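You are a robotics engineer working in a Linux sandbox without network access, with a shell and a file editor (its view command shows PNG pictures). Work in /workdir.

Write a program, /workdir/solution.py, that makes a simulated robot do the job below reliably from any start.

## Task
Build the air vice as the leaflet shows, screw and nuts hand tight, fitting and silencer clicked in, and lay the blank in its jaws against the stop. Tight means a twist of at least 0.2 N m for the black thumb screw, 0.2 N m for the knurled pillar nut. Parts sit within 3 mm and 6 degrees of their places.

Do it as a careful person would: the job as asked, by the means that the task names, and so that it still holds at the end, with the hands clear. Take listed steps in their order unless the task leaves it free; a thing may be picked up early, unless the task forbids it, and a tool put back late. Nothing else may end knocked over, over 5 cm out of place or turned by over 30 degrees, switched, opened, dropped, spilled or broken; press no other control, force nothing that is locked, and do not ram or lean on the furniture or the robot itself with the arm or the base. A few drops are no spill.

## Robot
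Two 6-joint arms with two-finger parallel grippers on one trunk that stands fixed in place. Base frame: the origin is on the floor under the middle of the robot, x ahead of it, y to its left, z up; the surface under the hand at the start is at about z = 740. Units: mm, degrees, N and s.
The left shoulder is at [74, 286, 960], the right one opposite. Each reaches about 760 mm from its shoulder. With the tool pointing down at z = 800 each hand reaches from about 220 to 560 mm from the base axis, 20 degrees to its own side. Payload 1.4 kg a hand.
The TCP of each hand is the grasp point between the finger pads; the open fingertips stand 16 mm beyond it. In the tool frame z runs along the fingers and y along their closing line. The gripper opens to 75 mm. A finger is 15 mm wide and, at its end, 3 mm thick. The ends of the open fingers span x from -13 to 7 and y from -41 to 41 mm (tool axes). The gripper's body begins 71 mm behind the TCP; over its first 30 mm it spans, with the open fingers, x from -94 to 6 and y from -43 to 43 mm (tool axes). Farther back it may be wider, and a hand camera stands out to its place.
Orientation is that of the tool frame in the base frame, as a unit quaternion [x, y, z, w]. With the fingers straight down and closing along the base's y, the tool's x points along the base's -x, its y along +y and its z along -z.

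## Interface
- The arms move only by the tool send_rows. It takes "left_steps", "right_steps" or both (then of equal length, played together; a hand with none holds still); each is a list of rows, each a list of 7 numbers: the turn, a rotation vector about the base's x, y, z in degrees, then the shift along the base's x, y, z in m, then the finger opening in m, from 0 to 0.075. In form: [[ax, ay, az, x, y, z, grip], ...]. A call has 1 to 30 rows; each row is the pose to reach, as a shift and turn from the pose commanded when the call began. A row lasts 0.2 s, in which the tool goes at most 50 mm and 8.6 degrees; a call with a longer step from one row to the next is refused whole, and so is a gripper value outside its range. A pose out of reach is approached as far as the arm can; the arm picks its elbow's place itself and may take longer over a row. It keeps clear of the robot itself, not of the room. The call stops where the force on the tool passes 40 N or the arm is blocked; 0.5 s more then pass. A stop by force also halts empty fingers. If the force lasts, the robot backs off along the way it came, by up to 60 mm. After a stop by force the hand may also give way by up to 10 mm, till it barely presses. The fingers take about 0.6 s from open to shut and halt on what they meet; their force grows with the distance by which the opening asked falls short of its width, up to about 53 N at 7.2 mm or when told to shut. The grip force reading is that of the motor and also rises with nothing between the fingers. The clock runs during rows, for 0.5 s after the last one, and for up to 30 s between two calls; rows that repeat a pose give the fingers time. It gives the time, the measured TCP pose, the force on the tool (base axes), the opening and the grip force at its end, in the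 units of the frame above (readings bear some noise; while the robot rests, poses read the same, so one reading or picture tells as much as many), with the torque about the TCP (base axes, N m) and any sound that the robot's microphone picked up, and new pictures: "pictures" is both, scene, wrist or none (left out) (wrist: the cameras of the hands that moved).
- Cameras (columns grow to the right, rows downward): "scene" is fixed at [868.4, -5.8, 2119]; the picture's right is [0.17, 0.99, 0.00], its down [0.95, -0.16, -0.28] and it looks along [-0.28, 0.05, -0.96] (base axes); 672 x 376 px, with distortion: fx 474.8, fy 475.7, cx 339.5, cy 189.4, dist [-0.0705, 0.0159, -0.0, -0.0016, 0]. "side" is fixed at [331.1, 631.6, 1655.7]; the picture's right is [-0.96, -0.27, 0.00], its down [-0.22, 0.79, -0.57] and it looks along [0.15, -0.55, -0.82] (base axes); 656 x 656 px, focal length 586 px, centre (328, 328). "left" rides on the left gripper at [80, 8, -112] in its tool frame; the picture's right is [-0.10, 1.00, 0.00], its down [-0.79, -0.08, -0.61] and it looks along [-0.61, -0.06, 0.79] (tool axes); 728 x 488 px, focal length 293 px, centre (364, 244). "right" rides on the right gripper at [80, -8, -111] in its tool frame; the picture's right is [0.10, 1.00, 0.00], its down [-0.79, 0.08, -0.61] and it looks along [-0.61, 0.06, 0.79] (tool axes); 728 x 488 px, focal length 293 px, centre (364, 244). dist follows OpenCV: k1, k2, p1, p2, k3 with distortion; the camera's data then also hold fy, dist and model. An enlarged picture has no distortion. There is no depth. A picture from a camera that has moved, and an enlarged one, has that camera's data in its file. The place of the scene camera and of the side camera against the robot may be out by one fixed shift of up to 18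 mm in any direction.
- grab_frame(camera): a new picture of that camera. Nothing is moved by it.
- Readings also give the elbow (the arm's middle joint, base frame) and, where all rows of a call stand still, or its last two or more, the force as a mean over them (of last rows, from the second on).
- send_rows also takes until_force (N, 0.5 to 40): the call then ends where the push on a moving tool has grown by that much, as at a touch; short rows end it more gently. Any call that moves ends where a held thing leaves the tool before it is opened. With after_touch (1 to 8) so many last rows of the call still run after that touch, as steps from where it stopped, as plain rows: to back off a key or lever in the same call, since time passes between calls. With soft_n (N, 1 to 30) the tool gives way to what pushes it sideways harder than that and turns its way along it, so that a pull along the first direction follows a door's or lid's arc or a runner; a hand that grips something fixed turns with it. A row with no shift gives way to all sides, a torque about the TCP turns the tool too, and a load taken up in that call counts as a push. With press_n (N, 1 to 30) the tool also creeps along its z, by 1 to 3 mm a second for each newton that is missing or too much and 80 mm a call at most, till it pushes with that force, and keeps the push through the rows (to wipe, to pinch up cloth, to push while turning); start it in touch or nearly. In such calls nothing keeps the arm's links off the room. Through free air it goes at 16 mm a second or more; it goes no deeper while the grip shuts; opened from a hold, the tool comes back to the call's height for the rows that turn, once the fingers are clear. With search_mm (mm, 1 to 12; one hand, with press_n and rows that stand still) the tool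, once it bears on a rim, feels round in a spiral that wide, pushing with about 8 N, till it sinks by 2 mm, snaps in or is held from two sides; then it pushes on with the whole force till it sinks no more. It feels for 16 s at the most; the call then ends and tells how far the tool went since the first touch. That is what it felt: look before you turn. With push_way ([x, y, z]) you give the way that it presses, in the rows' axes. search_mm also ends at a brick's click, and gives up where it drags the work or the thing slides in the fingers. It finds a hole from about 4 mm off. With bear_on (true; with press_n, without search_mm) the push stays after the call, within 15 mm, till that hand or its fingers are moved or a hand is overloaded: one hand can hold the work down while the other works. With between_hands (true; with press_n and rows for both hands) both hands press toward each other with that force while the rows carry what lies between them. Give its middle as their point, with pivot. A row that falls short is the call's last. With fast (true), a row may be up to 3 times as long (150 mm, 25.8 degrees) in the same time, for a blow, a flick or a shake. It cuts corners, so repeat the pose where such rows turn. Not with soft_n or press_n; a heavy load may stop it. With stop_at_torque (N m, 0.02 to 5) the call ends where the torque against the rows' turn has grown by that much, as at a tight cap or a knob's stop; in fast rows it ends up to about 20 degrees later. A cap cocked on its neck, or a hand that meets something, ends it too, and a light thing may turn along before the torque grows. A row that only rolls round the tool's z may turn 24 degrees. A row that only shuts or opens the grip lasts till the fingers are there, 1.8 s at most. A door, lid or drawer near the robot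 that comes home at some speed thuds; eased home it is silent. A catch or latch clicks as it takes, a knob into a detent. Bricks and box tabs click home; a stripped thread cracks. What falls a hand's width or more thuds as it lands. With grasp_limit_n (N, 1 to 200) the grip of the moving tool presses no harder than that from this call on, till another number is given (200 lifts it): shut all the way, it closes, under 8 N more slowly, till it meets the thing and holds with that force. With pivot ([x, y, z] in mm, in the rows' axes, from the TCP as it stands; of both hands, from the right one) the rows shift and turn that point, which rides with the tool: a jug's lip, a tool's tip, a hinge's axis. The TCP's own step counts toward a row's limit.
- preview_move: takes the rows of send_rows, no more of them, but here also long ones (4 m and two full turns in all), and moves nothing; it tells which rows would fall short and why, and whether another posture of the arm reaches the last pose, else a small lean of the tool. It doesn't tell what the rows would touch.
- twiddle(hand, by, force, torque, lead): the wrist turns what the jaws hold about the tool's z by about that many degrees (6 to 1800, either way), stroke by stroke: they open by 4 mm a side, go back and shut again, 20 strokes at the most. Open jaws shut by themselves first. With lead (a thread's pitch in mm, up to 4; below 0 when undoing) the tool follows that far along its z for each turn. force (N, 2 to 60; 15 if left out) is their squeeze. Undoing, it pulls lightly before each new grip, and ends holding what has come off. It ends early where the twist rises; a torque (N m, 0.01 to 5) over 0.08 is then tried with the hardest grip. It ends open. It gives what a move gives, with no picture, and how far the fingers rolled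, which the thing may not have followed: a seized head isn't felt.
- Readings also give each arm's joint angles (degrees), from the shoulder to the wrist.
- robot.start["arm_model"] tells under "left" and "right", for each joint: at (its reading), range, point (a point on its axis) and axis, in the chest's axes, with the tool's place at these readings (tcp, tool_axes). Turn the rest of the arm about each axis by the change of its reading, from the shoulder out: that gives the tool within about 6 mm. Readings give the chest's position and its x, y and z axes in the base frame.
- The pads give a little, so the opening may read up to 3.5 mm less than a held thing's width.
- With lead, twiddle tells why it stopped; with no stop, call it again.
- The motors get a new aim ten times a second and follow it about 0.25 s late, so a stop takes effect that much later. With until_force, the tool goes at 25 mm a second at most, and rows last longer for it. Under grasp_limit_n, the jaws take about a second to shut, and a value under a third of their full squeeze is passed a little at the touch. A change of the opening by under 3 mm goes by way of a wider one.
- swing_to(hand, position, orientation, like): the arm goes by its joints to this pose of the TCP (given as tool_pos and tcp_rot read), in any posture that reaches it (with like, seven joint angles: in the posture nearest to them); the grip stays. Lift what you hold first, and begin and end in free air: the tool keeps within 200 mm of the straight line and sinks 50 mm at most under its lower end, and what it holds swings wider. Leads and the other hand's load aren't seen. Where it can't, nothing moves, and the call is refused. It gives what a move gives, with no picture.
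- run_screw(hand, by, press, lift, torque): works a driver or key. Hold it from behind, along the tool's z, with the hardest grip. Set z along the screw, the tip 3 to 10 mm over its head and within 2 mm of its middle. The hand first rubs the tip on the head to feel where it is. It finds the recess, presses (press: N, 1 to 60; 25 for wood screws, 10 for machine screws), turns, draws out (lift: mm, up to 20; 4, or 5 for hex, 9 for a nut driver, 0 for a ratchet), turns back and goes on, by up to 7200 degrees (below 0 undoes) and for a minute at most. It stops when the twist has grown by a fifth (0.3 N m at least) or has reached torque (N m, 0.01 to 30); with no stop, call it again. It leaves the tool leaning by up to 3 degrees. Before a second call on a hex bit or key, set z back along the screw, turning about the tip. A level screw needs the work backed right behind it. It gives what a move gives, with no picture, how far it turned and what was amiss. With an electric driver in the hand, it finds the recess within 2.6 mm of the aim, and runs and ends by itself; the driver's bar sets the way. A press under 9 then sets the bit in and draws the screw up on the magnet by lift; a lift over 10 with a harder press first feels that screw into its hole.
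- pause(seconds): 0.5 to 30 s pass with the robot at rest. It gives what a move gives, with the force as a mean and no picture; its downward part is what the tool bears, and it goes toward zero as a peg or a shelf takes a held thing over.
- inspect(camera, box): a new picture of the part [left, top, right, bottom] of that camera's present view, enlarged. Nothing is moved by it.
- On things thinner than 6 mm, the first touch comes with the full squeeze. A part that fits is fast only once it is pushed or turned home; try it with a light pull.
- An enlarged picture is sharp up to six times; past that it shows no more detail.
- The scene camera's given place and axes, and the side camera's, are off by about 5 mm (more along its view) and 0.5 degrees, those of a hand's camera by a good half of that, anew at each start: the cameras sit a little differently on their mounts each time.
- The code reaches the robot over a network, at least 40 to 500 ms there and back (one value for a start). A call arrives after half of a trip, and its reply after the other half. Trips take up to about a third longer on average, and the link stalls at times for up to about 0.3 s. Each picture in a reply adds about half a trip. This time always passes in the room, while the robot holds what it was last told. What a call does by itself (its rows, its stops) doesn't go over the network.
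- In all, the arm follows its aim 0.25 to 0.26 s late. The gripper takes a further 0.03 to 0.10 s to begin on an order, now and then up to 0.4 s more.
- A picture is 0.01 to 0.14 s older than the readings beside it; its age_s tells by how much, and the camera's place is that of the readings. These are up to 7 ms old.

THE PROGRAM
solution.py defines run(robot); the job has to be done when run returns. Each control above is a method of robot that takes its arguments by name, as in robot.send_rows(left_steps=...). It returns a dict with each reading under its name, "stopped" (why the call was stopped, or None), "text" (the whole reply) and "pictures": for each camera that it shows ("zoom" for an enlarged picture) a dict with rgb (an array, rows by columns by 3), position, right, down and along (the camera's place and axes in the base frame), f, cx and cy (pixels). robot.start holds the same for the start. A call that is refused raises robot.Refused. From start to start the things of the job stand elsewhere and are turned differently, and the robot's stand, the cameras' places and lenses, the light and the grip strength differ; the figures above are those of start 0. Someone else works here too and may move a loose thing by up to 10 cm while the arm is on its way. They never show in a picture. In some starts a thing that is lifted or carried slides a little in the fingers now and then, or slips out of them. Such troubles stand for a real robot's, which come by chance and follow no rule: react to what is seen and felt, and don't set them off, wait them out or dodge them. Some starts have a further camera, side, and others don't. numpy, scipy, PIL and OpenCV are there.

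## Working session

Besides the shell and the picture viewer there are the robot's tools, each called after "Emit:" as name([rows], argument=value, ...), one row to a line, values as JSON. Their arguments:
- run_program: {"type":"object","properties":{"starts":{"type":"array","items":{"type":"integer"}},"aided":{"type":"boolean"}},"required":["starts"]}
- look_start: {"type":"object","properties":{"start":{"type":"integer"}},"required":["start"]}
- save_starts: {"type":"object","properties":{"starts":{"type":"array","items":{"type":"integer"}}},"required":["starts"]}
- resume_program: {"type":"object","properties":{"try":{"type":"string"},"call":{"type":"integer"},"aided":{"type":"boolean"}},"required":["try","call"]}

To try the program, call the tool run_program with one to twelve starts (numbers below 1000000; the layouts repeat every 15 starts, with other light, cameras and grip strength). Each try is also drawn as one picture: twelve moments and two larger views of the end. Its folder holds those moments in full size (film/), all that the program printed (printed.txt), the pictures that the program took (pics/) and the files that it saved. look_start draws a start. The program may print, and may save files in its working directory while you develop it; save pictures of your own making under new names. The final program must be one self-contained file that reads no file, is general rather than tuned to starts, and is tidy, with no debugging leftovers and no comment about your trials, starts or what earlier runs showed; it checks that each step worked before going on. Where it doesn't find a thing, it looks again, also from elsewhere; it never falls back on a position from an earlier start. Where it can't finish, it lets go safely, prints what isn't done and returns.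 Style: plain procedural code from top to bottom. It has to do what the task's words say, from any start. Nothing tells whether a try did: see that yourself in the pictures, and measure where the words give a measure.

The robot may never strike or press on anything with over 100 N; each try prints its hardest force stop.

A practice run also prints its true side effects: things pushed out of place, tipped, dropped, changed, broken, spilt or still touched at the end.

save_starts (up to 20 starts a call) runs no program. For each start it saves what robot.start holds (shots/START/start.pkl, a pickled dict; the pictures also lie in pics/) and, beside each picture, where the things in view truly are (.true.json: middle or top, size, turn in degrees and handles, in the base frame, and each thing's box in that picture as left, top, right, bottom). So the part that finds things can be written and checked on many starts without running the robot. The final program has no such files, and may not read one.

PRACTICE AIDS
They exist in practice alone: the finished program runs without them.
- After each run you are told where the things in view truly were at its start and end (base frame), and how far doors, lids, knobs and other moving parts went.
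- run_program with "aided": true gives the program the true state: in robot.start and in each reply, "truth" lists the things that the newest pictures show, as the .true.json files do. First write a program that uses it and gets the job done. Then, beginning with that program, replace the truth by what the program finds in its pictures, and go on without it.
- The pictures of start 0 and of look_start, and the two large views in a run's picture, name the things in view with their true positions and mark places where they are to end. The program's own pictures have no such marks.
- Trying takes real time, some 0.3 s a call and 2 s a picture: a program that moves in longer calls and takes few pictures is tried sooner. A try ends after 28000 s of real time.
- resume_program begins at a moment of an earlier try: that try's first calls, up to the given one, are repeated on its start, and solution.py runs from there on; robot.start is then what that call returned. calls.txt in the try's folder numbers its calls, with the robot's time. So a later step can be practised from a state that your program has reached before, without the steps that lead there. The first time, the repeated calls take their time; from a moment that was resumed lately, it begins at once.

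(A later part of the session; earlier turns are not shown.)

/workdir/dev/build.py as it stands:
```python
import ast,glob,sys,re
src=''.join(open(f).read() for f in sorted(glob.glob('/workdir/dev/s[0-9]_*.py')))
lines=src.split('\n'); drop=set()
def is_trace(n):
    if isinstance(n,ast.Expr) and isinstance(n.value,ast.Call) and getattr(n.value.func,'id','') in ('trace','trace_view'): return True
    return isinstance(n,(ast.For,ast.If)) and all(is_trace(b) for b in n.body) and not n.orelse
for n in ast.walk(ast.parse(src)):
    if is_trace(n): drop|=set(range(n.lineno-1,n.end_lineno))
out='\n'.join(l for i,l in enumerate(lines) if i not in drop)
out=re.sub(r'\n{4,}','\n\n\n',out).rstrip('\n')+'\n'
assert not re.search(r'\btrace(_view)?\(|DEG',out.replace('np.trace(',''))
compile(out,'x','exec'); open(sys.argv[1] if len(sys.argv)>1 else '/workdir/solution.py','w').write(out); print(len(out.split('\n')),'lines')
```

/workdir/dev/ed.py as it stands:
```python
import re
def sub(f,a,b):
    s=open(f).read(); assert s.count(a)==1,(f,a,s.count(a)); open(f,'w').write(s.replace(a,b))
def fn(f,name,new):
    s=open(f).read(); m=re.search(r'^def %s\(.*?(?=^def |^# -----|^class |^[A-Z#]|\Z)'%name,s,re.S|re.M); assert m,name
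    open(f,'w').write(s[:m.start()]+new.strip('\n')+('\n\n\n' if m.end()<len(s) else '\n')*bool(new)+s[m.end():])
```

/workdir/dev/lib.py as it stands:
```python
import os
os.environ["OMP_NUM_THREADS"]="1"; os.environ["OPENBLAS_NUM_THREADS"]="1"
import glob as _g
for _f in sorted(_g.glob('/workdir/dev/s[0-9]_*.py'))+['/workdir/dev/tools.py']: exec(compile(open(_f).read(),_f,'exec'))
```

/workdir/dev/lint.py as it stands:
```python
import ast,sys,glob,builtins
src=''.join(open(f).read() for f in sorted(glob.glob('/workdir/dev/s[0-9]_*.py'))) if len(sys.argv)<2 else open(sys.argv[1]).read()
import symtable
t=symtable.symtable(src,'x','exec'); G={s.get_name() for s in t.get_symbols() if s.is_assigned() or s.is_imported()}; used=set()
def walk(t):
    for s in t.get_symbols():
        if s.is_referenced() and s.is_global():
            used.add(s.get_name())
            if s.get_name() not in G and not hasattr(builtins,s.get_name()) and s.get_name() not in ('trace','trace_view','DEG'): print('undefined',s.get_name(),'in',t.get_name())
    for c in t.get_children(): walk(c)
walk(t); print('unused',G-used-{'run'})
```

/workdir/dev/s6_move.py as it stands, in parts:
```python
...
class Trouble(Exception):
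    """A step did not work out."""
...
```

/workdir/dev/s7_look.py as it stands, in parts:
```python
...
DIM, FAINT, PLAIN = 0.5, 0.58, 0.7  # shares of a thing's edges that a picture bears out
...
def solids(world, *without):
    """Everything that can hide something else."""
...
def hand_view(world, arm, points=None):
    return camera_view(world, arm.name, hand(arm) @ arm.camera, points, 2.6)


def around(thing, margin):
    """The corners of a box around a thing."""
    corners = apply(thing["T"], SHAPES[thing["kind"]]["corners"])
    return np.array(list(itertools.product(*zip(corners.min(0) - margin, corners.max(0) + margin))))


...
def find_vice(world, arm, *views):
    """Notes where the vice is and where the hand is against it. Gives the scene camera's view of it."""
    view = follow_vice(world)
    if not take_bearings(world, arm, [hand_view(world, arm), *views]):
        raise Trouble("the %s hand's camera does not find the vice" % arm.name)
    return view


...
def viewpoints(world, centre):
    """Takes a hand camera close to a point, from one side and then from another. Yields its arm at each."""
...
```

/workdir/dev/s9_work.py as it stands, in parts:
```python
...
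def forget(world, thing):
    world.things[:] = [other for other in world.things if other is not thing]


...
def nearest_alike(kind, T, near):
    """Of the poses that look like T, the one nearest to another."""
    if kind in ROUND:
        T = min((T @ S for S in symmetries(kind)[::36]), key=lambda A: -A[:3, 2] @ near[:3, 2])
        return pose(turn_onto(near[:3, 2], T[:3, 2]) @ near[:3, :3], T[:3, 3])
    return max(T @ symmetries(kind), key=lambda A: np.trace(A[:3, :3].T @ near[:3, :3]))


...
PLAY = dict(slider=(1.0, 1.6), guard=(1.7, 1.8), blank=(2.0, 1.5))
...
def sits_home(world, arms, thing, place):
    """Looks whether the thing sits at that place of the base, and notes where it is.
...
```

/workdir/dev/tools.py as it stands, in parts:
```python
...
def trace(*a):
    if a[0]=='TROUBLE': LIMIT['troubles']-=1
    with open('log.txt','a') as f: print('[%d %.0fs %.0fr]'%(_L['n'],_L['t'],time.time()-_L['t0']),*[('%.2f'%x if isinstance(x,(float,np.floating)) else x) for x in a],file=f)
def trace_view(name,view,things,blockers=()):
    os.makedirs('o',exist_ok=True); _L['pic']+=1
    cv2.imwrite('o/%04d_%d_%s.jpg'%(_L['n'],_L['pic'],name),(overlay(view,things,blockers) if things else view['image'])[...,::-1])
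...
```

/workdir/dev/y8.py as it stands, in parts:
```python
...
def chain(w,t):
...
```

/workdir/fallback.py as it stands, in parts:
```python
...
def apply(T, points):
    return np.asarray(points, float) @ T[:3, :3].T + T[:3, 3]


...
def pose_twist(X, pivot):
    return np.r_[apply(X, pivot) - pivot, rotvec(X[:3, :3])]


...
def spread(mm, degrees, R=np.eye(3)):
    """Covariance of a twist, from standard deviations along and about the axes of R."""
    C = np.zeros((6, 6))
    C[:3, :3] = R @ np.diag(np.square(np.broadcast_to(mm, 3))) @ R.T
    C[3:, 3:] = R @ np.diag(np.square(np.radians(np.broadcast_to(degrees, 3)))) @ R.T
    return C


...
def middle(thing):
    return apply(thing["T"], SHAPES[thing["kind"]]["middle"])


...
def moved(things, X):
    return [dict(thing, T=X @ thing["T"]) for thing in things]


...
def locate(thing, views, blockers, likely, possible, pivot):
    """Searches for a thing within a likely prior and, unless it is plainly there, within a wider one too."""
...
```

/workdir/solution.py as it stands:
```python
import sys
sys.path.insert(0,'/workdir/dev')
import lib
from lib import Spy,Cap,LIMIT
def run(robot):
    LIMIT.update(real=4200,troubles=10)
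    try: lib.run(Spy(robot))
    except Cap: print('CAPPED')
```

```bash
cd /workdir/dev; python3 - <<'E'
from ed import *
fn('s9_work.py','sits_home','''def sits_home(world, arms, thing, place):
    """Looks whether the thing sits at that place of the base, and notes where it is.

    It looks from where the given arms are and, while in doubt, from two other sides. For a part with play the clearest view decides.
    """
    kind, clearest, amiss = thing["kind"], 0, NEVER
    allowed, thing["home"] = np.array([*PLAY.get(kind, (1.6, 1.6)), 2.3]), "left" in thing
    for arm in itertools.chain(arms, viewpoints(world, middle(thing))):
        views = [hand_view(world, arm, around(thing, 15))]
        views.append(find_vice(world, arm, views[0]))
        base = world.base["T"]
        due = dict(thing, T=nearest_alike(kind, base @ place, thing["T"]))
        result = locate(due, views, solids(world, thing), spread(allowed * (0.6, 0.6, 1.3), 1.5, base[:3, :3]),
                        spread((4, 4, 12), 8, base[:3, :3]), middle(due))
        off = pose_twist(inv(base) @ result["X"] @ base, apply(inv(base), middle(due)))
        clearness = result["count"] * result["support"] ** 4
        trace("HOME?", kind, result["support"], result["count"], off * DEG)
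        trace_view("home", views[0], moved([due], result["X"]), solids(world, thing))
        if result["support"] > FAINT and (clearness > clearest or kind not in PLAY):
            depths = np.outer(np.linspace(-0.015, 0.015, 7) * (kind in ROUND), middle(due) - views[0]["T"][:3, 3]) @ base[:3, :3]
            turned = np.degrees(np.linalg.norm(off[3:5] if kind in ROUND else off[3:]))
            amiss = max(turned / 4.5, (np.abs(off[:3] + depths + 0.8 * UP) / allowed).max(1).min())
            thing["T"], clearest = due["T"] if amiss < 1 and kind in ROUND else result["X"] @ due["T"], clearness
            if amiss < 1 and (clearness > 90 or kind not in PLAY) or amiss > 2.5 and result["support"] > 0.75:
                break
    if not clearest:
        forget(world, thing)
        raise Trouble("the %s is not to be seen at its place" % kind)
    if amiss < 1:
        thing.update(home=True, doubt=0.4, suspect=False)
    return amiss < 1
''')
E
python3 lint.py; sed -n '/^def travel/,/^def [a-su-z]/p' s6_move.py; sed -n '/^def follow_vice/,/^def [a-eg-z]/p' s7_look.py
```

```text
unused {'PLATE'}
def travel(world, arm, goal, grip=None):
    alight(world, arm, goal, way_to(world, arm, shifted(goal, UP * 10), grip), grip)


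def descend(world, arm, goal, grip=None):
def follow_vice(world):
    """Notes how the vice has slid on the table, from a new view of the scene camera, which it gives."""
    view = camera_view(world, "scene", world.cameras["scene"], around(world.base, 25))
    parts = vice(world)
    result = search(parts, [view], solids(world, *parts), spread((4, 4, 0.01), (0.01, 0.01, 1)), middle(world.base), 4)
    trace("vice", result["support"], result["count"], pose_twist(result["X"], middle(world.base)) * DEG)
    if result["support"] < 0.45 - 20 / (result["count"] + 1):
        raise Trouble("the vice is not where it was")
    for thing in parts if result["support"] * result["count"] > 120 else ():
        thing["T"] = result["X"] @ thing["T"]
    return view


def take_bearings(world, arm, views):
```

```bash
cd /workdir; sed -n '/^def sits_home/,/^def free_hands/p' dev/s9_work.py; python3 dev/build.py; wc -l solution.py; grep -n "trace\|pickle\|open(" solution.py | head; python3 -c "import ast;ast.parse(open('solution.py').read());print('ok')"; ls runs | tail -3
```

```text
def sits_home(world, arms, thing, place):
    """Looks whether the thing sits at that place of the base, and notes where it is.

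    It looks from where the given arms are and, while in doubt, from two other sides. For a part with play the clearest view decides.
    """
    kind, clearest, amiss = thing["kind"], 0, NEVER
    allowed, thing["home"] = np.array([*PLAY.get(kind, (1.6, 1.6)), 2.3]), "left" in thing
    for arm in itertools.chain(arms, viewpoints(world, middle(thing))):
        views = [hand_view(world, arm, around(thing, 15))]
        views.append(find_vice(world, arm, views[0]))
        base = world.base["T"]
        due = dict(thing, T=nearest_alike(kind, base @ place, thing["T"]))
        result = locate(due, views, solids(world, thing), spread(allowed * (0.6, 0.6, 1.3), 1.5, base[:3, :3]),
                        spread((4, 4, 12), 8, base[:3, :3]), middle(due))
        off = pose_twist(inv(base) @ result["X"] @ base, apply(inv(base), middle(due)))
        clearness = result["count"] * result["support"] ** 4
        trace("HOME?", kind, result["support"], result["count"], off * DEG)
        trace_view("home", views[0], moved([due], result["X"]), solids(world, thing))
        if result["support"] > FAINT and (clearness > clearest or kind not in PLAY):
            depths = np.outer(np.linspace(-0.015, 0.015, 7) * (kind in ROUND), middle(due) - views[0]["T"][:3, 3]) @ base[:3, :3]
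            turned = np.degrees(np.linalg.norm(off[3:5] if kind in ROUND else off[3:]))
            amiss = max(turned / 4.5, (np.abs(off[:3] + depths + 0.8 * UP) / allowed).max(1).min())
            thing["T"], clearest = due["T"] if amiss < 1 and kind in ROUND else result["X"] @ due["T"], clearness
            if amiss < 1 and (clearness > 90 or kind not in PLAY) or amiss > 2.5 and result["support"] > 0.75:
                break
    if not clearest:
        forget(world, thing)
        raise Trouble("the %s is not to be seen at its place" % kind)
    if amiss < 1:
        thing.update(home=True, doubt=0.4, suspect=False)
    return amiss < 1


def free_hands(world):
2239 lines
2238 solution.py
1186:    tries = 48 if np.trace(prior[3:, 3:]) > np.radians(1.5) ** 2 else 4
1730:    return max(T @ symmetries(kind), key=lambda A: np.trace(A[:3, :3].T @ near[:3, :3]))
ok
056_start82
056_start86
056_start87
```

Emit:
run_program(starts=[110,111,112,113,114,115,116,117,119,120,122,123])

```text
start 110: the program ran to its end; ended at 2549 s after 945 calls; force stops 0; side effects: none; picture: runs/057_start110/film.png
truly, at the start (base frame, mm): short dowel pin middle [430.0, -24.0, 755.0], turned 73.0 degrees; short dowel pin middle [385.0, 100.0, 755.0], turned -139.0 degrees; fixed jaw middle [401.0, 222.0, 756.0], turned -30.0 degrees; sliding jaw middle [556.0, 487.0, 756.0], turned 120.0 degrees; keeper strip middle [670.0, 43.0, 745.0], turned -51.0 degrees; stepped soft jaw middle [606.0, 213.0, 760.0], turned -85.0 degrees; keeper strip middle [752.0, 331.0, 745.0], turned 133.0 degrees; stepped soft jaw middle [531.0, 321.0, 760.0], turned 83.0 degrees; air cylinder middle [648.0, -169.0, 761.0], turned 180.0 degrees; rod guard middle [629.0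, -426.0, 758.0], turned -123.0 degrees; orange tipped stop pin middle [407.0, -233.0, 777.0], turned -90.0 degrees; trial blank middle [649.0, -308.0, 750.0], turned 99.0 degrees; black thumb screw middle [480.0, -473.0, 773.0], turned 25.0 degrees; knurled pillar nut middle [497.0, -112.0, 758.0], turned -10.0 degrees; knurled pillar nut middle [463.0, -197.0, 774.0], turned -90.0 degrees; knurled pillar nut middle [503.0, -275.0, 758.0], turned 61.0 degrees
truly, at the end (base frame, mm): short dowel pin middle [561.0, 166.0, 763.0], turned 128.0 degrees; fixed jaw middle [535.0, 161.0, 778.0], turned -90.0 degrees; sliding jaw middle [535.0, 46.0, 778.0], turned 91.0 degrees; keeper strip middle [580.0, 37.0, 773.0], turned -90.0 degrees; stepped soft jaw middle [534.0, 68.0, 782.0], turned 91.0 degrees; keeper strip middle [490.0, 37.0, 773.0], turned 90.0 degrees; stepped soft jaw middle [535.0, 140.0, 782.0], turned -90.0 degrees; air cylinder middle [536.0, -19.0, 783.0], turned -90.0 degrees; rod guard middle [535.0, 6.0, 780.0], turned -90.0 degrees; orange tipped stop pin middle [573.0, 105.0, 781.0], turned -10.0 degrees; trial blank middle [534.0, 105.0, 807.0], turned 0.0 degrees; black thumb screw middle [535.0, 166.0, 785.0], turned 54.0 degrees; knurled pillar nut middle [587.0, 37.0, 797.0], turned -31.0 degrees; knurled pillar nut middle [483.0, 37.0, 797.0], turned -174.0 degrees; knurled pillar nut middle [587.0, -42.0, 797.0], turned -7.0 degrees; knurled pillar nut middle [483.0, -42.0, 797.0], turned 70.0 degrees
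While fitting the soft jaw: stopped in row 9 (left hand): the held thing left the tool; the commanded pose is now the measured one.
While fitting the rod guard: the guard does not sit right.
The vice is built and the blank is in its jaws.

start 111: the program ran to its end; ended at 2347 s after 955 calls; force stops 1, the hardest at 40 N; side effects: none; picture: runs/057_start111/film.png
truly, at the start (base frame, mm): short dowel pin middle [693.0, -14.0, 755.0], turned 126.0 degrees; short dowel pin middle [559.0, -388.0, 755.0], turned 71.0 degrees; fixed jaw middle [460.0, 374.0, 756.0], turned 179.0 degrees; sliding jaw middle [393.0, 405.0, 756.0], turned 159.0 degrees; keeper strip middle [661.0, 347.0, 745.0], turned -167.0 degrees; stepped soft jaw middle [587.0, 414.0, 760.0], turned 8.0 degrees; keeper strip middle [388.0, 215.0, 745.0], turned 13.0 degrees; stepped soft jaw middle [478.0, 475.0, 760.0], turned -43.0 degrees; air cylinder middle [582.0, -100.0, 761.0], turned -88.0 degrees; rod guard middle [496.0, -344.0, 758.0], turned 64.0 degrees; orange tipped stop pin middle [407.0, -133.0, 777.0], turned -90.0 degrees; trial blank middle [782.0, -186.0, 750.0], turned -99.0 degrees; black thumb screw middle [564.0, -272.0, 773.0], turned 61.0 degrees; knurled pillar nut middle [463.0, -43.0, 774.0], turned -90.0 degrees; knurled pillar nut middle [463.0, -97.0, 774.0], turned -90.0 degrees; knurled pillar nut middle [463.0, -151.0, 774.0], turned -90.0 degrees
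truly, at the end (base frame, mm): short dowel pin middle [509.0, 266.0, 763.0], turned 126.0 degrees; short dowel pin middle [561.0, 266.0, 763.0], turned 167.0 degrees; fixed jaw middle [535.0, 262.0, 778.0], turned -90.0 degrees; sliding jaw middle [534.0, 147.0, 778.0], turned -90.0 degrees; keeper strip middle [489.0, 137.0, 773.0], turned 90.0 degrees; stepped soft jaw middle [534.0, 169.0, 782.0], turned 90.0 degrees; keeper strip middle [580.0, 137.0, 773.0], turned -90.0 degrees; stepped soft jaw middle [535.0, 241.0, 782.0], turned -90.0 degrees; air cylinder middle [534.0, 82.0, 783.0], turned -90.0 degrees; rod guard middle [533.0, 110.0, 780.0], turned 90.0 degrees; orange tipped stop pin middle [573.0, 205.0, 781.0], turned -59.0 degrees; trial blank middle [535.0, 204.0, 807.0], turned 180.0 degrees; black thumb screw middle [535.0, 266.0, 785.0], turned 80.0 degrees; knurled pillar nut middle [587.0, 137.0, 797.0], turned -142.0 degrees; knurled pillar nut middle [587.0, 58.0, 797.0], turned -50.0 degrees; knurled pillar nut middle [483.0, 137.0, 797.0], turned -137.0 degrees
While fitting the blank: stopped in row 11 (right hand): the force on the tool passed its limit at 40 N (the readings are from after the stop); the commanded pose is now the measured one.
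While fitting the blank: the blank is not where it was.
While fitting the blank: the blank is not where it was.
While fitting the blank: the fingers missed the blank.
The vice is built and the blank is in its jaws.

start 112: the program ran to its end; ended at 2344 s after 893 calls; force stops 0; side effects: none; picture: runs/057_start112/film.png
truly, at the start (base frame, mm): short dowel pin middle [375.0, 31.0, 755.0], turned -47.0 degrees; short dowel pin middle [380.0, 75.0, 755.0], turned -31.0 degrees; fixed jaw middle [414.0, 368.0, 756.0], turned -166.0 degrees; sliding jaw middle [416.0, 483.0, 756.0], turned 81.0 degrees; keeper strip middle [678.0, 294.0, 745.0], turned -31.0 degrees; stepped soft jaw middle [591.0, 324.0, 760.0], turned -142.0 degrees; keeper strip middle [646.0, 102.0, 745.0], turned 125.0 degrees; stepped soft jaw middle [565.0, 434.0, 760.0], turned 20.0 degrees; air cylinder middle [599.0, -125.0, 761.0], turned -98.0 degrees; rod guard middle [668.0, 3.0, 758.0], turned -123.0 degrees; orange tipped stop pin middle [407.0, -183.0, 777.0], turned -90.0 degrees; trial blank middle [553.0, -300.0, 750.0], turned 15.0 degrees; black thumb screw middle [517.0, -388.0, 773.0], turned -85.0 degrees; knurled pillar nut middle [463.0, -93.0, 774.0], turned -90.0 degrees; knurled pillar nut middle [463.0, -147.0, 774.0], turned -90.0 degrees; knurled pillar nut middle [463.0, -201.0, 774.0], turned -90.0 degrees
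truly, at the end (base frame, mm): short dowel pin middle [561.0, 216.0, 763.0], turned -138.0 degrees; short dowel pin middle [509.0, 216.0, 763.0], turned 58.0 degrees; fixed jaw middle [535.0, 211.0, 778.0], turned -90.0 degrees; sliding jaw middle [535.0, 97.0, 778.0], turned 91.0 degrees; keeper strip middle [580.0, 87.0, 773.0], turned -90.0 degrees; stepped soft jaw middle [535.0, 119.0, 782.0], turned 91.0 degrees; keeper strip middle [490.0, 87.0, 773.0], turned 90.0 degrees; stepped soft jaw middle [535.0, 190.0, 782.0], turned -90.0 degrees; air cylinder middle [535.0, 32.0, 783.0], turned -90.0 degrees; rod guard middle [534.0, 56.0, 780.0], turned 90.0 degrees; orange tipped stop pin middle [573.0, 155.0, 781.0], turned -10.0 degrees; trial blank middle [537.0, 155.0, 807.0], turned 0.0 degrees; black thumb screw middle [535.0, 216.0, 785.0], turned -18.0 degrees; knurled pillar nut middle [587.0, 87.0, 797.0], turned -124.0 degrees; knurled pillar nut middle [587.0, 8.0, 797.0], turned 168.0 degrees; knurled pillar nut middle [483.0, 87.0, 797.0], turned 175.0 degrees
The vice is built and the blank is in its jaws.

start 113: the program ran to its end; ended at 2092 s after 837 calls; force stops 0; side effects: none; picture: runs/057_start113/film.png
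truly, at the start (base frame, mm): short dowel pin middle [425.0, 197.0, 755.0], turned 72.0 degrees; short dowel pin middle [385.0, 93.0, 755.0], turned 159.0 degrees; fixed jaw middle [492.0, 394.0, 756.0], turned 151.0 degrees; sliding jaw middle [394.0, 434.0, 756.0], turned 47.0 degrees; keeper strip middle [652.0, 467.0, 745.0], turned -65.0 degrees; stepped soft jaw middle [574.0, 365.0, 760.0], turned 164.0 degrees; keeper strip middle [723.0, 120.0, 745.0], turned -11.0 degrees; stepped soft jaw middle [532.0, 522.0, 760.0], turned 162.0 degrees; air cylinder middle [621.0, -79.0, 761.0], turned -24.0 degrees; rod guard middle [625.0, -233.0, 758.0], turned -46.0 degrees; orange tipped stop pin middle [407.0, -133.0, 777.0], turned -90.0 degrees; trial blank middle [749.0, -219.0, 750.0], turned 6.0 degrees; black thumb screw middle [510.0, -334.0, 773.0], turned -42.0 degrees; knurled pillar nut middle [467.0, -5.0, 767.0], turned -75.0 degrees; knurled pillar nut middle [472.0, -64.0, 774.0], turned 3.0 degrees; knurled pillar nut middle [455.0, -125.0, 774.0], turned 144.0 degrees
truly, at the end (base frame, mm): short dowel pin middle [509.0, 266.0, 763.0], turned 113.0 degrees; short dowel pin middle [561.0, 266.0, 763.0], turned 169.0 degrees; fixed jaw middle [535.0, 261.0, 778.0], turned -90.0 degrees; sliding jaw middle [535.0, 147.0, 778.0], turned 90.0 degrees; keeper strip middle [490.0, 137.0, 773.0], turned 90.0 degrees; stepped soft jaw middle [534.0, 241.0, 782.0], turned -90.0 degrees; keeper strip middle [580.0, 137.0, 773.0], turned -90.0 degrees; stepped soft jaw middle [534.0, 169.0, 782.0], turned 90.0 degrees; air cylinder middle [534.0, 82.0, 783.0], turned -90.0 degrees; rod guard middle [535.0, 109.0, 780.0], turned -90.0 degrees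; orange tipped stop pin middle [573.0, 205.0, 781.0], turned 1.0 degrees; trial blank middle [536.0, 206.0, 807.0], turned 0.0 degrees; black thumb screw middle [535.0, 266.0, 785.0], turned -32.0 degrees; knurled pillar nut middle [587.0, 58.0, 797.0], turned -167.0 degrees; knurled pillar nut middle [587.0, 137.0, 797.0], turned -3.0 degrees; knurled pillar nut middle [483.0, 137.0, 797.0], turned -153.0 degrees
While fitting the blank: the blank is not where it was.
The vice is built and the blank is in its jaws.

start 114: the program ran to its end; ended at 2231 s after 839 calls; force stops 0; side effects: none; picture: runs/057_start114/film.png
truly, at the start (base frame, mm): short dowel pin middle [528.0, -300.0, 755.0], turned -70.0 degrees; short dowel pin middle [419.0, 36.0, 755.0], turned 34.0 degrees; fixed jaw middle [488.0, 364.0, 756.0], turned -36.0 degrees; sliding jaw middle [422.0, 466.0, 756.0], turned 138.0 degrees; keeper strip middle [680.0, 285.0, 745.0], turned 46.0 degrees; stepped soft jaw middle [575.0, 486.0, 760.0], turned -52.0 degrees; keeper strip middle [697.0, 418.0, 745.0], turned 123.0 degrees; stepped soft jaw middle [505.0, 553.0, 760.0], turned -162.0 degrees; air cylinder middle [656.0, -102.0, 761.0], turned -159.0 degrees; rod guard middle [439.0, -393.0, 758.0], turned 116.0 degrees; orange tipped stop pin middle [425.0, -142.0, 777.0], turned -90.0 degrees; trial blank middle [608.0, -238.0, 750.0], turned 39.0 degrees; black thumb screw middle [421.0, -307.0, 773.0], turned -23.0 degrees; knurled pillar nut middle [481.0, -52.0, 774.0], turned -90.0 degrees; knurled pillar nut middle [481.0, -106.0, 774.0], turned -90.0 degrees; knurled pillar nut middle [481.0, -160.0, 774.0], turned -90.0 degrees
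truly, at the end (base frame, mm): short dowel pin middle [509.0, 266.0, 763.0], turned -31.0 degrees; short dowel pin middle [561.0, 266.0, 763.0], turned 63.0 degrees; fixed jaw middle [535.0, 261.0, 778.0], turned -90.0 degrees; sliding jaw middle [535.0, 147.0, 778.0], turned 91.0 degrees; keeper strip middle [489.0, 137.0, 773.0], turned 90.0 degrees; stepped soft jaw middle [534.0, 169.0, 782.0], turned 91.0 degrees; keeper strip middle [581.0, 137.0, 773.0], turned -90.0 degrees; stepped soft jaw middle [536.0, 240.0, 782.0], turned -90.0 degrees; air cylinder middle [535.0, 82.0, 783.0], turned -90.0 degrees; rod guard middle [536.0, 108.0, 780.0], turned 90.0 degrees; orange tipped stop pin middle [573.0, 205.0, 781.0], turned -70.0 degrees; trial blank middle [535.0, 205.0, 807.0], turned 0.0 degrees; black thumb screw middle [535.0, 266.0, 785.0], turned 85.0 degrees; knurled pillar nut middle [587.0, 137.0, 797.0], turned -121.0 degrees; knurled pillar nut middle [587.0, 58.0, 797.0], turned -109.0 degrees; knurled pillar nut middle [483.0, 58.0, 797.0], turned -171.0 degrees
While fitting the fixed jaw: the fixed is not where it was.
The vice is built and the blank is in its jaws.

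start 115: the program ran to its end; ended at 2544 s after 927 calls; force stops 0; side effects: none; picture: runs/057_start115/film.png
truly, at the start (base frame, mm): short dowel pin middle [476.0, 305.0, 755.0], turned -50.0 degrees; short dowel pin middle [440.0, 74.0, 755.0], turned 77.0 degrees; fixed jaw middle [468.0, 396.0, 756.0], turned 178.0 degrees; sliding jaw middle [623.0, 538.0, 756.0], turned -13.0 degrees; keeper strip middle [452.0, 172.0, 745.0], turned -161.0 degrees; stepped soft jaw middle [665.0, 417.0, 760.0], turned -32.0 degrees; keeper strip middle [714.0, 277.0, 745.0], turned 63.0 degrees; stepped soft jaw middle [468.0, 537.0, 760.0], turned 169.0 degrees; air cylinder middle [718.0, -120.0, 761.0], turned 179.0 degrees; rod guard middle [619.0, -3.0, 758.0], turned -140.0 degrees; orange tipped stop pin middle [457.0, -83.0, 777.0], turned -90.0 degrees; trial blank middle [610.0, -105.0, 750.0], turned -75.0 degrees; black thumb screw middle [564.0, -320.0, 773.0], turned 170.0 degrees; knurled pillar nut middle [487.0, 75.0, 758.0], turned -172.0 degrees; knurled pillar nut middle [534.0, -50.0, 774.0], turned -134.0 degrees; knurled pillar nut middle [513.0, -101.0, 774.0], turned -90.0 degrees
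truly, at the end (base frame, mm): short dowel pin middle [611.0, 316.0, 763.0], turned -144.0 degrees; short dowel pin middle [559.0, 316.0, 763.0], turned 124.0 degrees; fixed jaw middle [585.0, 311.0, 778.0], turned -90.0 degrees; sliding jaw middle [584.0, 197.0, 778.0], turned -90.0 degrees; keeper strip middle [630.0, 187.0, 773.0], turned -90.0 degrees; stepped soft jaw middle [584.0, 218.0, 782.0], turned 90.0 degrees; keeper strip middle [539.0, 187.0, 773.0], turned 90.0 degrees; stepped soft jaw middle [586.0, 290.0, 782.0], turned -90.0 degrees; air cylinder middle [584.0, 132.0, 783.0], turned -90.0 degrees; rod guard middle [585.0, 156.0, 780.0], turned -91.0 degrees; orange tipped stop pin middle [622.0, 255.0, 781.0], turned -40.0 degrees; trial blank middle [585.0, 255.0, 807.0], turned -180.0 degrees; black thumb screw middle [585.0, 316.0, 785.0], turned -111.0 degrees; knurled pillar nut middle [637.0, 187.0, 797.0], turned -103.0 degrees; knurled pillar nut middle [637.0, 108.0, 797.0], turned -135.0 degrees; knurled pillar nut middle [533.0, 108.0, 797.0], turned -61.0 degrees
While fitting the air cylinder: the cylinder is not where it was.
The vice is built and the blank is in its jaws.

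start 116: the program ran to its end; ended at 1923 s after 812 calls; force stops 0; side effects: none; picture: runs/057_start116/film.png
truly, at the start (base frame, mm): short dowel pin middle [512.0, -262.0, 755.0], turned 59.0 degrees; short dowel pin middle [460.0, -470.0, 755.0], turned -87.0 degrees; fixed jaw middle [251.0, 208.0, 756.0], turned -8.0 degrees; sliding jaw middle [343.0, 312.0, 756.0], turned -158.0 degrees; keeper strip middle [530.0, 247.0, 745.0], turned -27.0 degrees; stepped soft jaw middle [490.0, 115.0, 760.0], turned -44.0 degrees; keeper strip middle [526.0, 34.0, 745.0], turned -110.0 degrees; stepped soft jaw middle [313.0, 89.0, 760.0], turned 163.0 degrees; air cylinder middle [453.0, -377.0, 761.0], turned -89.0 degrees; rod guard middle [592.0, -399.0, 758.0], turned 178.0 degrees; orange tipped stop pin middle [257.0, -369.0, 777.0], turned -87.0 degrees; trial blank middle [537.0, -495.0, 750.0], turned -151.0 degrees; black thumb screw middle [369.0, -526.0, 773.0], turned -14.0 degrees; knurled pillar nut middle [267.0, -201.0, 758.0], turned 90.0 degrees; knurled pillar nut middle [310.0, -330.0, 774.0], turned -87.0 degrees; knurled pillar nut middle [314.0, -384.0, 774.0], turned -87.0 degrees
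truly, at the end (base frame, mm): short dowel pin middle [411.0, 16.0, 763.0], turned 126.0 degrees; short dowel pin middle [359.0, 16.0, 763.0], turned -146.0 degrees; fixed jaw middle [385.0, 11.0, 778.0], turned -90.0 degrees; sliding jaw middle [384.0, -103.0, 778.0], turned 90.0 degrees; keeper strip middle [340.0, -112.0, 773.0], turned 90.0 degrees; stepped soft jaw middle [384.0, -81.0, 782.0], turned 90.0 degrees; keeper strip middle [430.0, -113.0, 773.0], turned -90.0 degrees; stepped soft jaw middle [385.0, -10.0, 782.0], turned -90.0 degrees; air cylinder middle [385.0, -168.0, 783.0], turned -90.0 degrees; rod guard middle [383.0, -143.0, 780.0], turned -90.0 degrees; orange tipped stop pin middle [422.0, -45.0, 781.0], turned 34.0 degrees; trial blank middle [383.0, -45.0, 807.0], turned 180.0 degrees; black thumb screw middle [385.0, 16.0, 785.0], turned -64.0 degrees; knurled pillar nut middle [333.0, -192.0, 797.0], turned -114.0 degrees; knurled pillar nut middle [437.0, -113.0, 797.0], turned -162.0 degrees; knurled pillar nut middle [437.0, -192.0, 797.0], turned -174.0 degrees
While fitting the fitting: the fitting is not to be seen at its place.
While fitting the fitting: the fingers have landed on something beside the fitting.
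While fitting the fitting: the arm does not get there.
The vice is built and the blank is in its jaws.

start 117: the program ran to its end; ended at 1949 s after 851 calls; force stops 0; side effects: none; picture: runs/057_start117/film.png
truly, at the start (base frame, mm): short dowel pin middle [400.0, 61.0, 755.0], turned 158.0 degrees; short dowel pin middle [488.0, 35.0, 755.0], turned -15.0 degrees; fixed jaw middle [467.0, 218.0, 756.0], turned 143.0 degrees; sliding jaw middle [564.0, 458.0, 756.0], turned -68.0 degrees; keeper strip middle [432.0, 430.0, 745.0], turned -67.0 degrees; stepped soft jaw middle [541.0, 317.0, 760.0], turned -1.0 degrees; keeper strip middle [746.0, 103.0, 745.0], turned -14.0 degrees; stepped soft jaw middle [688.0, 296.0, 760.0], turned -150.0 degrees; air cylinder middle [638.0, -175.0, 761.0], turned -77.0 degrees; rod guard middle [753.0, -144.0, 758.0], turned 176.0 degrees; orange tipped stop pin middle [457.0, -183.0, 777.0], turned -90.0 degrees; trial blank middle [620.0, -344.0, 750.0], turned -146.0 degrees; black thumb screw middle [508.0, -393.0, 773.0], turned 143.0 degrees; knurled pillar nut middle [490.0, -36.0, 758.0], turned 152.0 degrees; knurled pillar nut middle [513.0, -147.0, 774.0], turned -90.0 degrees; knurled pillar nut middle [492.0, -193.0, 774.0], turned -171.0 degrees
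truly, at the end (base frame, mm): short dowel pin middle [611.0, 216.0, 763.0], turned -103.0 degrees; short dowel pin middle [559.0, 216.0, 763.0], turned 5.0 degrees; fixed jaw middle [407.0, 213.0, 759.0], turned 165.0 degrees; sliding jaw middle [564.0, 458.0, 756.0], turned -68.0 degrees; keeper strip middle [432.0, 430.0, 745.0], turned -67.0 degrees; stepped soft jaw middle [541.0, 317.0, 760.0], turned -1.0 degrees; keeper strip middle [679.0, 162.0, 745.0], turned -19.0 degrees; stepped soft jaw middle [688.0, 296.0, 760.0], turned -150.0 degrees; air cylinder middle [638.0, -175.0, 761.0], turned -77.0 degrees; rod guard middle [753.0, -144.0, 758.0], turned 176.0 degrees; orange tipped stop pin middle [457.0, -183.0, 777.0], turned -90.0 degrees; trial blank middle [620.0, -344.0, 750.0], turned -146.0 degrees; black thumb screw middle [508.0, -393.0, 773.0], turned 143.0 degrees; knurled pillar nut middle [490.0, -36.0, 758.0], turned 152.0 degrees; knurled pillar nut middle [513.0, -147.0, 774.0], turned -90.0 degrees; knurled pillar nut middle [492.0, -193.0, 774.0], turned -171.0 degrees
While fitting the fixed jaw: stopped in row 10 (left hand): the held thing left the tool; the commanded pose is now the measured one.
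While fitting the fixed jaw: stopped in row 15 (left hand): the held thing left the tool; the commanded pose is now the measured one.
While fitting the fixed jaw: the fixed is out of reach.
While fitting the fixed jaw: the fixed is out of reach.
While fitting the fixed jaw: the fixed is out of reach.
While fitting the fixed jaw: the fixed is out of reach.
While fitting the fixed jaw: the fixed is out of reach.
While fitting the fixed jaw: the fixed is out of reach.
While fitting the fixed jaw: the fixed is out of reach.
Not done: fixed jaw, thumb screw, sliding jaw, keeper strip, keeper strip, air cylinder, pillar nut, pillar nut, pillar nut, pillar nut, soft jaw, soft jaw, rod guard, silencer, fitting, stop pin, blank

start 119: the program ran to its end; ended at 2115 s after 847 calls; force stops 0; side effects: none; picture: runs/057_start119/film.png
truly, at the start (base frame, mm): short dowel pin middle [438.0, 38.0, 755.0], turned 126.0 degrees; short dowel pin middle [620.0, -306.0, 755.0], turned -58.0 degrees; fixed jaw middle [399.0, 379.0, 756.0], turned -48.0 degrees; sliding jaw middle [497.0, 587.0, 756.0], turned 126.0 degrees; keeper strip middle [699.0, 322.0, 745.0], turned -141.0 degrees; stepped soft jaw middle [523.0, 314.0, 760.0], turned -89.0 degrees; keeper strip middle [632.0, 444.0, 745.0], turned -128.0 degrees; stepped soft jaw middle [526.0, 465.0, 760.0], turned 43.0 degrees; air cylinder middle [617.0, -88.0, 761.0], turned -100.0 degrees; rod guard middle [400.0, 179.0, 758.0], turned 114.0 degrees; orange tipped stop pin middle [400.0, -130.0, 777.0], turned -88.0 degrees; trial blank middle [681.0, -206.0, 750.0], turned 83.0 degrees; black thumb screw middle [411.0, -333.0, 773.0], turned -57.0 degrees; knurled pillar nut middle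 [471.0, -43.0, 774.0], turned 7.0 degrees; knurled pillar nut middle [455.0, -92.0, 774.0], turned -88.0 degrees; knurled pillar nut middle [456.0, -146.0, 774.0], turned -88.0 degrees
truly, at the end (base frame, mm): short dowel pin middle [561.0, 266.0, 763.0], turned 165.0 degrees; short dowel pin middle [509.0, 266.0, 763.0], turned -8.0 degrees; fixed jaw middle [535.0, 261.0, 778.0], turned -90.0 degrees; sliding jaw middle [535.0, 148.0, 778.0], turned 90.0 degrees; keeper strip middle [490.0, 137.0, 773.0], turned 90.0 degrees; stepped soft jaw middle [535.0, 240.0, 782.0], turned -90.0 degrees; keeper strip middle [580.0, 137.0, 773.0], turned -90.0 degrees; stepped soft jaw middle [535.0, 169.0, 782.0], turned 90.0 degrees; air cylinder middle [536.0, 83.0, 783.0], turned -90.0 degrees; rod guard middle [535.0, 109.0, 780.0], turned 90.0 degrees; orange tipped stop pin middle [572.0, 205.0, 781.0], turned -78.0 degrees; trial blank middle [536.0, 205.0, 807.0], turned 180.0 degrees; black thumb screw middle [535.0, 266.0, 785.0], turned 108.0 degrees; knurled pillar nut middle [587.0, 58.0, 797.0], turned 16.0 degrees; knurled pillar nut middle [587.0, 137.0, 797.0], turned -87.0 degrees; knurled pillar nut middle [483.0, 137.0, 797.0], turned -177.0 degrees
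While fitting the soft jaw: the soft is not where it was.
The vice is built and the blank is in its jaws.

start 120: the program ran to its end; ended at 2307 s after 890 calls; force stops 0; side effects: none; picture: runs/057_start120/film.png
truly, at the start (base frame, mm): short dowel pin middle [357.0, 159.0, 755.0], turned -155.0 degrees; short dowel pin middle [409.0, -347.0, 755.0], turned -2.0 degrees; fixed jaw middle [532.0, 367.0, 756.0], turned -94.0 degrees; sliding jaw middle [423.0, 464.0, 756.0], turned 27.0 degrees; keeper strip middle [719.0, 88.0, 745.0], turned -103.0 degrees; stepped soft jaw middle [542.0, 437.0, 760.0], turned 138.0 degrees; keeper strip middle [665.0, 305.0, 745.0], turned 150.0 degrees; stepped soft jaw middle [604.0, 498.0, 760.0], turned 176.0 degrees; air cylinder middle [592.0, -68.0, 761.0], turned -96.0 degrees; rod guard middle [572.0, -204.0, 758.0], turned -74.0 degrees; orange tipped stop pin middle [407.0, -133.0, 777.0], turned -90.0 degrees; trial blank middle [737.0, -74.0, 750.0], turned 75.0 degrees; black thumb screw middle [546.0, -319.0, 773.0], turned 86.0 degrees; knurled pillar nut middle [463.0, -43.0, 774.0], turned -90.0 degrees; knurled pillar nut middle [463.0, -97.0, 774.0], turned -90.0 degrees; knurled pillar nut middle [463.0, -151.0, 774.0], turned -90.0 degrees
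truly, at the end (base frame, mm): short dowel pin middle [561.0, 266.0, 763.0], turned 84.0 degrees; short dowel pin middle [509.0, 266.0, 763.0], turned -112.0 degrees; fixed jaw middle [535.0, 261.0, 778.0], turned -90.0 degrees; sliding jaw middle [534.0, 147.0, 778.0], turned 90.0 degrees; keeper strip middle [580.0, 137.0, 773.0], turned -90.0 degrees; stepped soft jaw middle [536.0, 240.0, 782.0], turned -90.0 degrees; keeper strip middle [490.0, 137.0, 773.0], turned 90.0 degrees; stepped soft jaw middle [535.0, 169.0, 782.0], turned 90.0 degrees; air cylinder middle [534.0, 81.0, 783.0], turned -90.0 degrees; rod guard middle [534.0, 108.0, 780.0], turned -89.0 degrees; orange tipped stop pin middle [573.0, 205.0, 781.0], turned -20.0 degrees; trial blank middle [536.0, 204.0, 807.0], turned -180.0 degrees; black thumb screw middle [535.0, 266.0, 785.0], turned -115.0 degrees; knurled pillar nut middle [587.0, 58.0, 797.0], turned -61.0 degrees; knurled pillar nut middle [587.0, 137.0, 797.0], turned -69.0 degrees; knurled pillar nut middle [483.0, 137.0, 797.0], turned -19.0 degrees
While fitting the soft jaw: the soft is not where it was.
The vice is built and the blank is in its jaws.

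start 122: the program ran to its end; ended at 1526 s after 604 calls; force stops 0; side effects: none; picture: runs/057_start122/film.png
truly, at the start (base frame, mm): short dowel pin middle [583.0, -138.0, 755.0], turned 79.0 degrees; short dowel pin middle [401.0, -551.0, 755.0], turned 47.0 degrees; fixed jaw middle [260.0, -12.0, 756.0], turned 8.0 degrees; sliding jaw middle [256.0, 146.0, 756.0], turned 86.0 degrees; keeper strip middle [300.0, 241.0, 745.0], turned 149.0 degrees; stepped soft jaw middle [342.0, 168.0, 760.0], turned -51.0 degrees; keeper strip middle [489.0, 72.0, 745.0], turned -6.0 degrees; stepped soft jaw middle [403.0, 270.0, 760.0], turned 177.0 degrees; air cylinder middle [435.0, -310.0, 761.0], turned -85.0 degrees; rod guard middle [547.0, -370.0, 758.0], turned -25.0 degrees; orange tipped stop pin middle [257.0, -383.0, 777.0], turned -90.0 degrees; trial blank middle [566.0, -456.0, 750.0], turned -83.0 degrees; black thumb screw middle [290.0, -616.0, 773.0], turned 104.0 degrees; knurled pillar nut middle [299.0, -297.0, 774.0], turned 4.0 degrees; knurled pillar nut middle [313.0, -347.0, 774.0], turned -90.0 degrees; knurled pillar nut middle [300.0, -424.0, 774.0], turned 101.0 degrees
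truly, at the end (base frame, mm): short dowel pin middle [359.0, 16.0, 763.0], turned 139.0 degrees; short dowel pin middle [411.0, 16.0, 763.0], turned -13.0 degrees; fixed jaw middle [260.0, -12.0, 756.0], turned 8.0 degrees; sliding jaw middle [256.0, 146.0, 756.0], turned 86.0 degrees; keeper strip middle [300.0, 241.0, 745.0], turned 149.0 degrees; stepped soft jaw middle [342.0, 168.0, 760.0], turned -51.0 degrees; keeper strip middle [489.0, 72.0, 745.0], turned -6.0 degrees; stepped soft jaw middle [403.0, 270.0, 760.0], turned 177.0 degrees; air cylinder middle [435.0, -310.0, 761.0], turned -85.0 degrees; rod guard middle [547.0, -370.0, 758.0], turned -25.0 degrees; orange tipped stop pin middle [257.0, -383.0, 777.0], turned -90.0 degrees; trial blank middle [566.0, -456.0, 750.0], turned -83.0 degrees; black thumb screw middle [290.0, -616.0, 773.0], turned 104.0 degrees; knurled pillar nut middle [299.0, -297.0, 774.0], turned 4.0 degrees; knurled pillar nut middle [313.0, -347.0, 774.0], turned -94.0 degrees; knurled pillar nut middle [300.0, -424.0, 774.0], turned 101.0 degrees
While fitting the fixed jaw: the fixed is not to be seen at its place.
While fitting the fixed jaw: the fixed is not to be seen at its place.
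While fitting the fixed jaw: the fingers missed the fixed.
While fitting the fixed jaw: the fixed is not to be seen at its place.
While fitting the fixed jaw: the fingers missed the fixed.
While fitting the fixed jaw: the fixed is not to be seen at its place.
While fitting the fixed jaw: the fingers missed the fixed.
While fitting the fixed jaw: the fixed is not where it was.
While fitting the fixed jaw: the fixed is not to be seen at its place.
Not done: fixed jaw, thumb screw, sliding jaw, keeper strip, keeper strip, air cylinder, pillar nut, pillar nut, pillar nut, pillar nut, soft jaw, soft jaw, rod guard, silencer, fitting, stop pin, blank

start 123: the program ran to its end; ended at 2173 s after 833 calls; force stops 0; side effects: none; picture: runs/057_start123/film.png
truly, at the start (base frame, mm): short dowel pin middle [532.0, -175.0, 755.0], turned -56.0 degrees; short dowel pin middle [354.0, -37.0, 755.0], turned 116.0 degrees; fixed jaw middle [409.0, 358.0, 756.0], turned -72.0 degrees; sliding jaw middle [447.0, 444.0, 756.0], turned 93.0 degrees; keeper strip middle [595.0, 374.0, 745.0], turned -93.0 degrees; stepped soft jaw middle [576.0, 478.0, 760.0], turned -55.0 degrees; keeper strip middle [748.0, 539.0, 745.0], turned -7.0 degrees; stepped soft jaw middle [669.0, 547.0, 760.0], turned 45.0 degrees; air cylinder middle [679.0, -104.0, 761.0], turned 123.0 degrees; rod guard middle [544.0, -127.0, 758.0], turned -93.0 degrees; orange tipped stop pin middle [416.0, -133.0, 777.0], turned -88.0 degrees; trial blank middle [710.0, -254.0, 750.0], turned 98.0 degrees; black thumb screw middle [471.0, -296.0, 773.0], turned -8.0 degrees; knurled pillar nut middle [485.0, -40.0, 774.0], turned 21.0 degrees; knurled pillar nut middle [471.0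, -96.0, 774.0], turned -88.0 degrees; knurled pillar nut middle [472.0, -150.0, 774.0], turned -88.0 degrees
truly, at the end (base frame, mm): short dowel pin middle [509.0, 266.0, 763.0], turned 40.0 degrees; fixed jaw middle [536.0, 261.0, 778.0], turned -90.0 degrees; sliding jaw middle [534.0, 147.0, 778.0], turned -90.0 degrees; keeper strip middle [580.0, 137.0, 773.0], turned -90.0 degrees; stepped soft jaw middle [535.0, 240.0, 782.0], turned -90.0 degrees; keeper strip middle [489.0, 137.0, 773.0], turned 90.0 degrees; stepped soft jaw middle [534.0, 169.0, 782.0], turned 91.0 degrees; air cylinder middle [534.0, 82.0, 783.0], turned -90.0 degrees; rod guard middle [533.0, 108.0, 780.0], turned 90.0 degrees; orange tipped stop pin middle [573.0, 205.0, 781.0], turned 1.0 degrees; trial blank middle [535.0, 205.0, 807.0], turned -180.0 degrees; black thumb screw middle [535.0, 266.0, 785.0], turned 12.0 degrees; knurled pillar nut middle [587.0, 137.0, 797.0], turned -15.0 degrees; knurled pillar nut middle [587.0, 58.0, 797.0], turned -121.0 degrees; knurled pillar nut middle [483.0, 137.0, 797.0], turned -167.0 degrees; knurled pillar nut middle [483.0, 58.0, 797.0], turned -87.0 degrees
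The vice is built and the blank is in its jaws.
```

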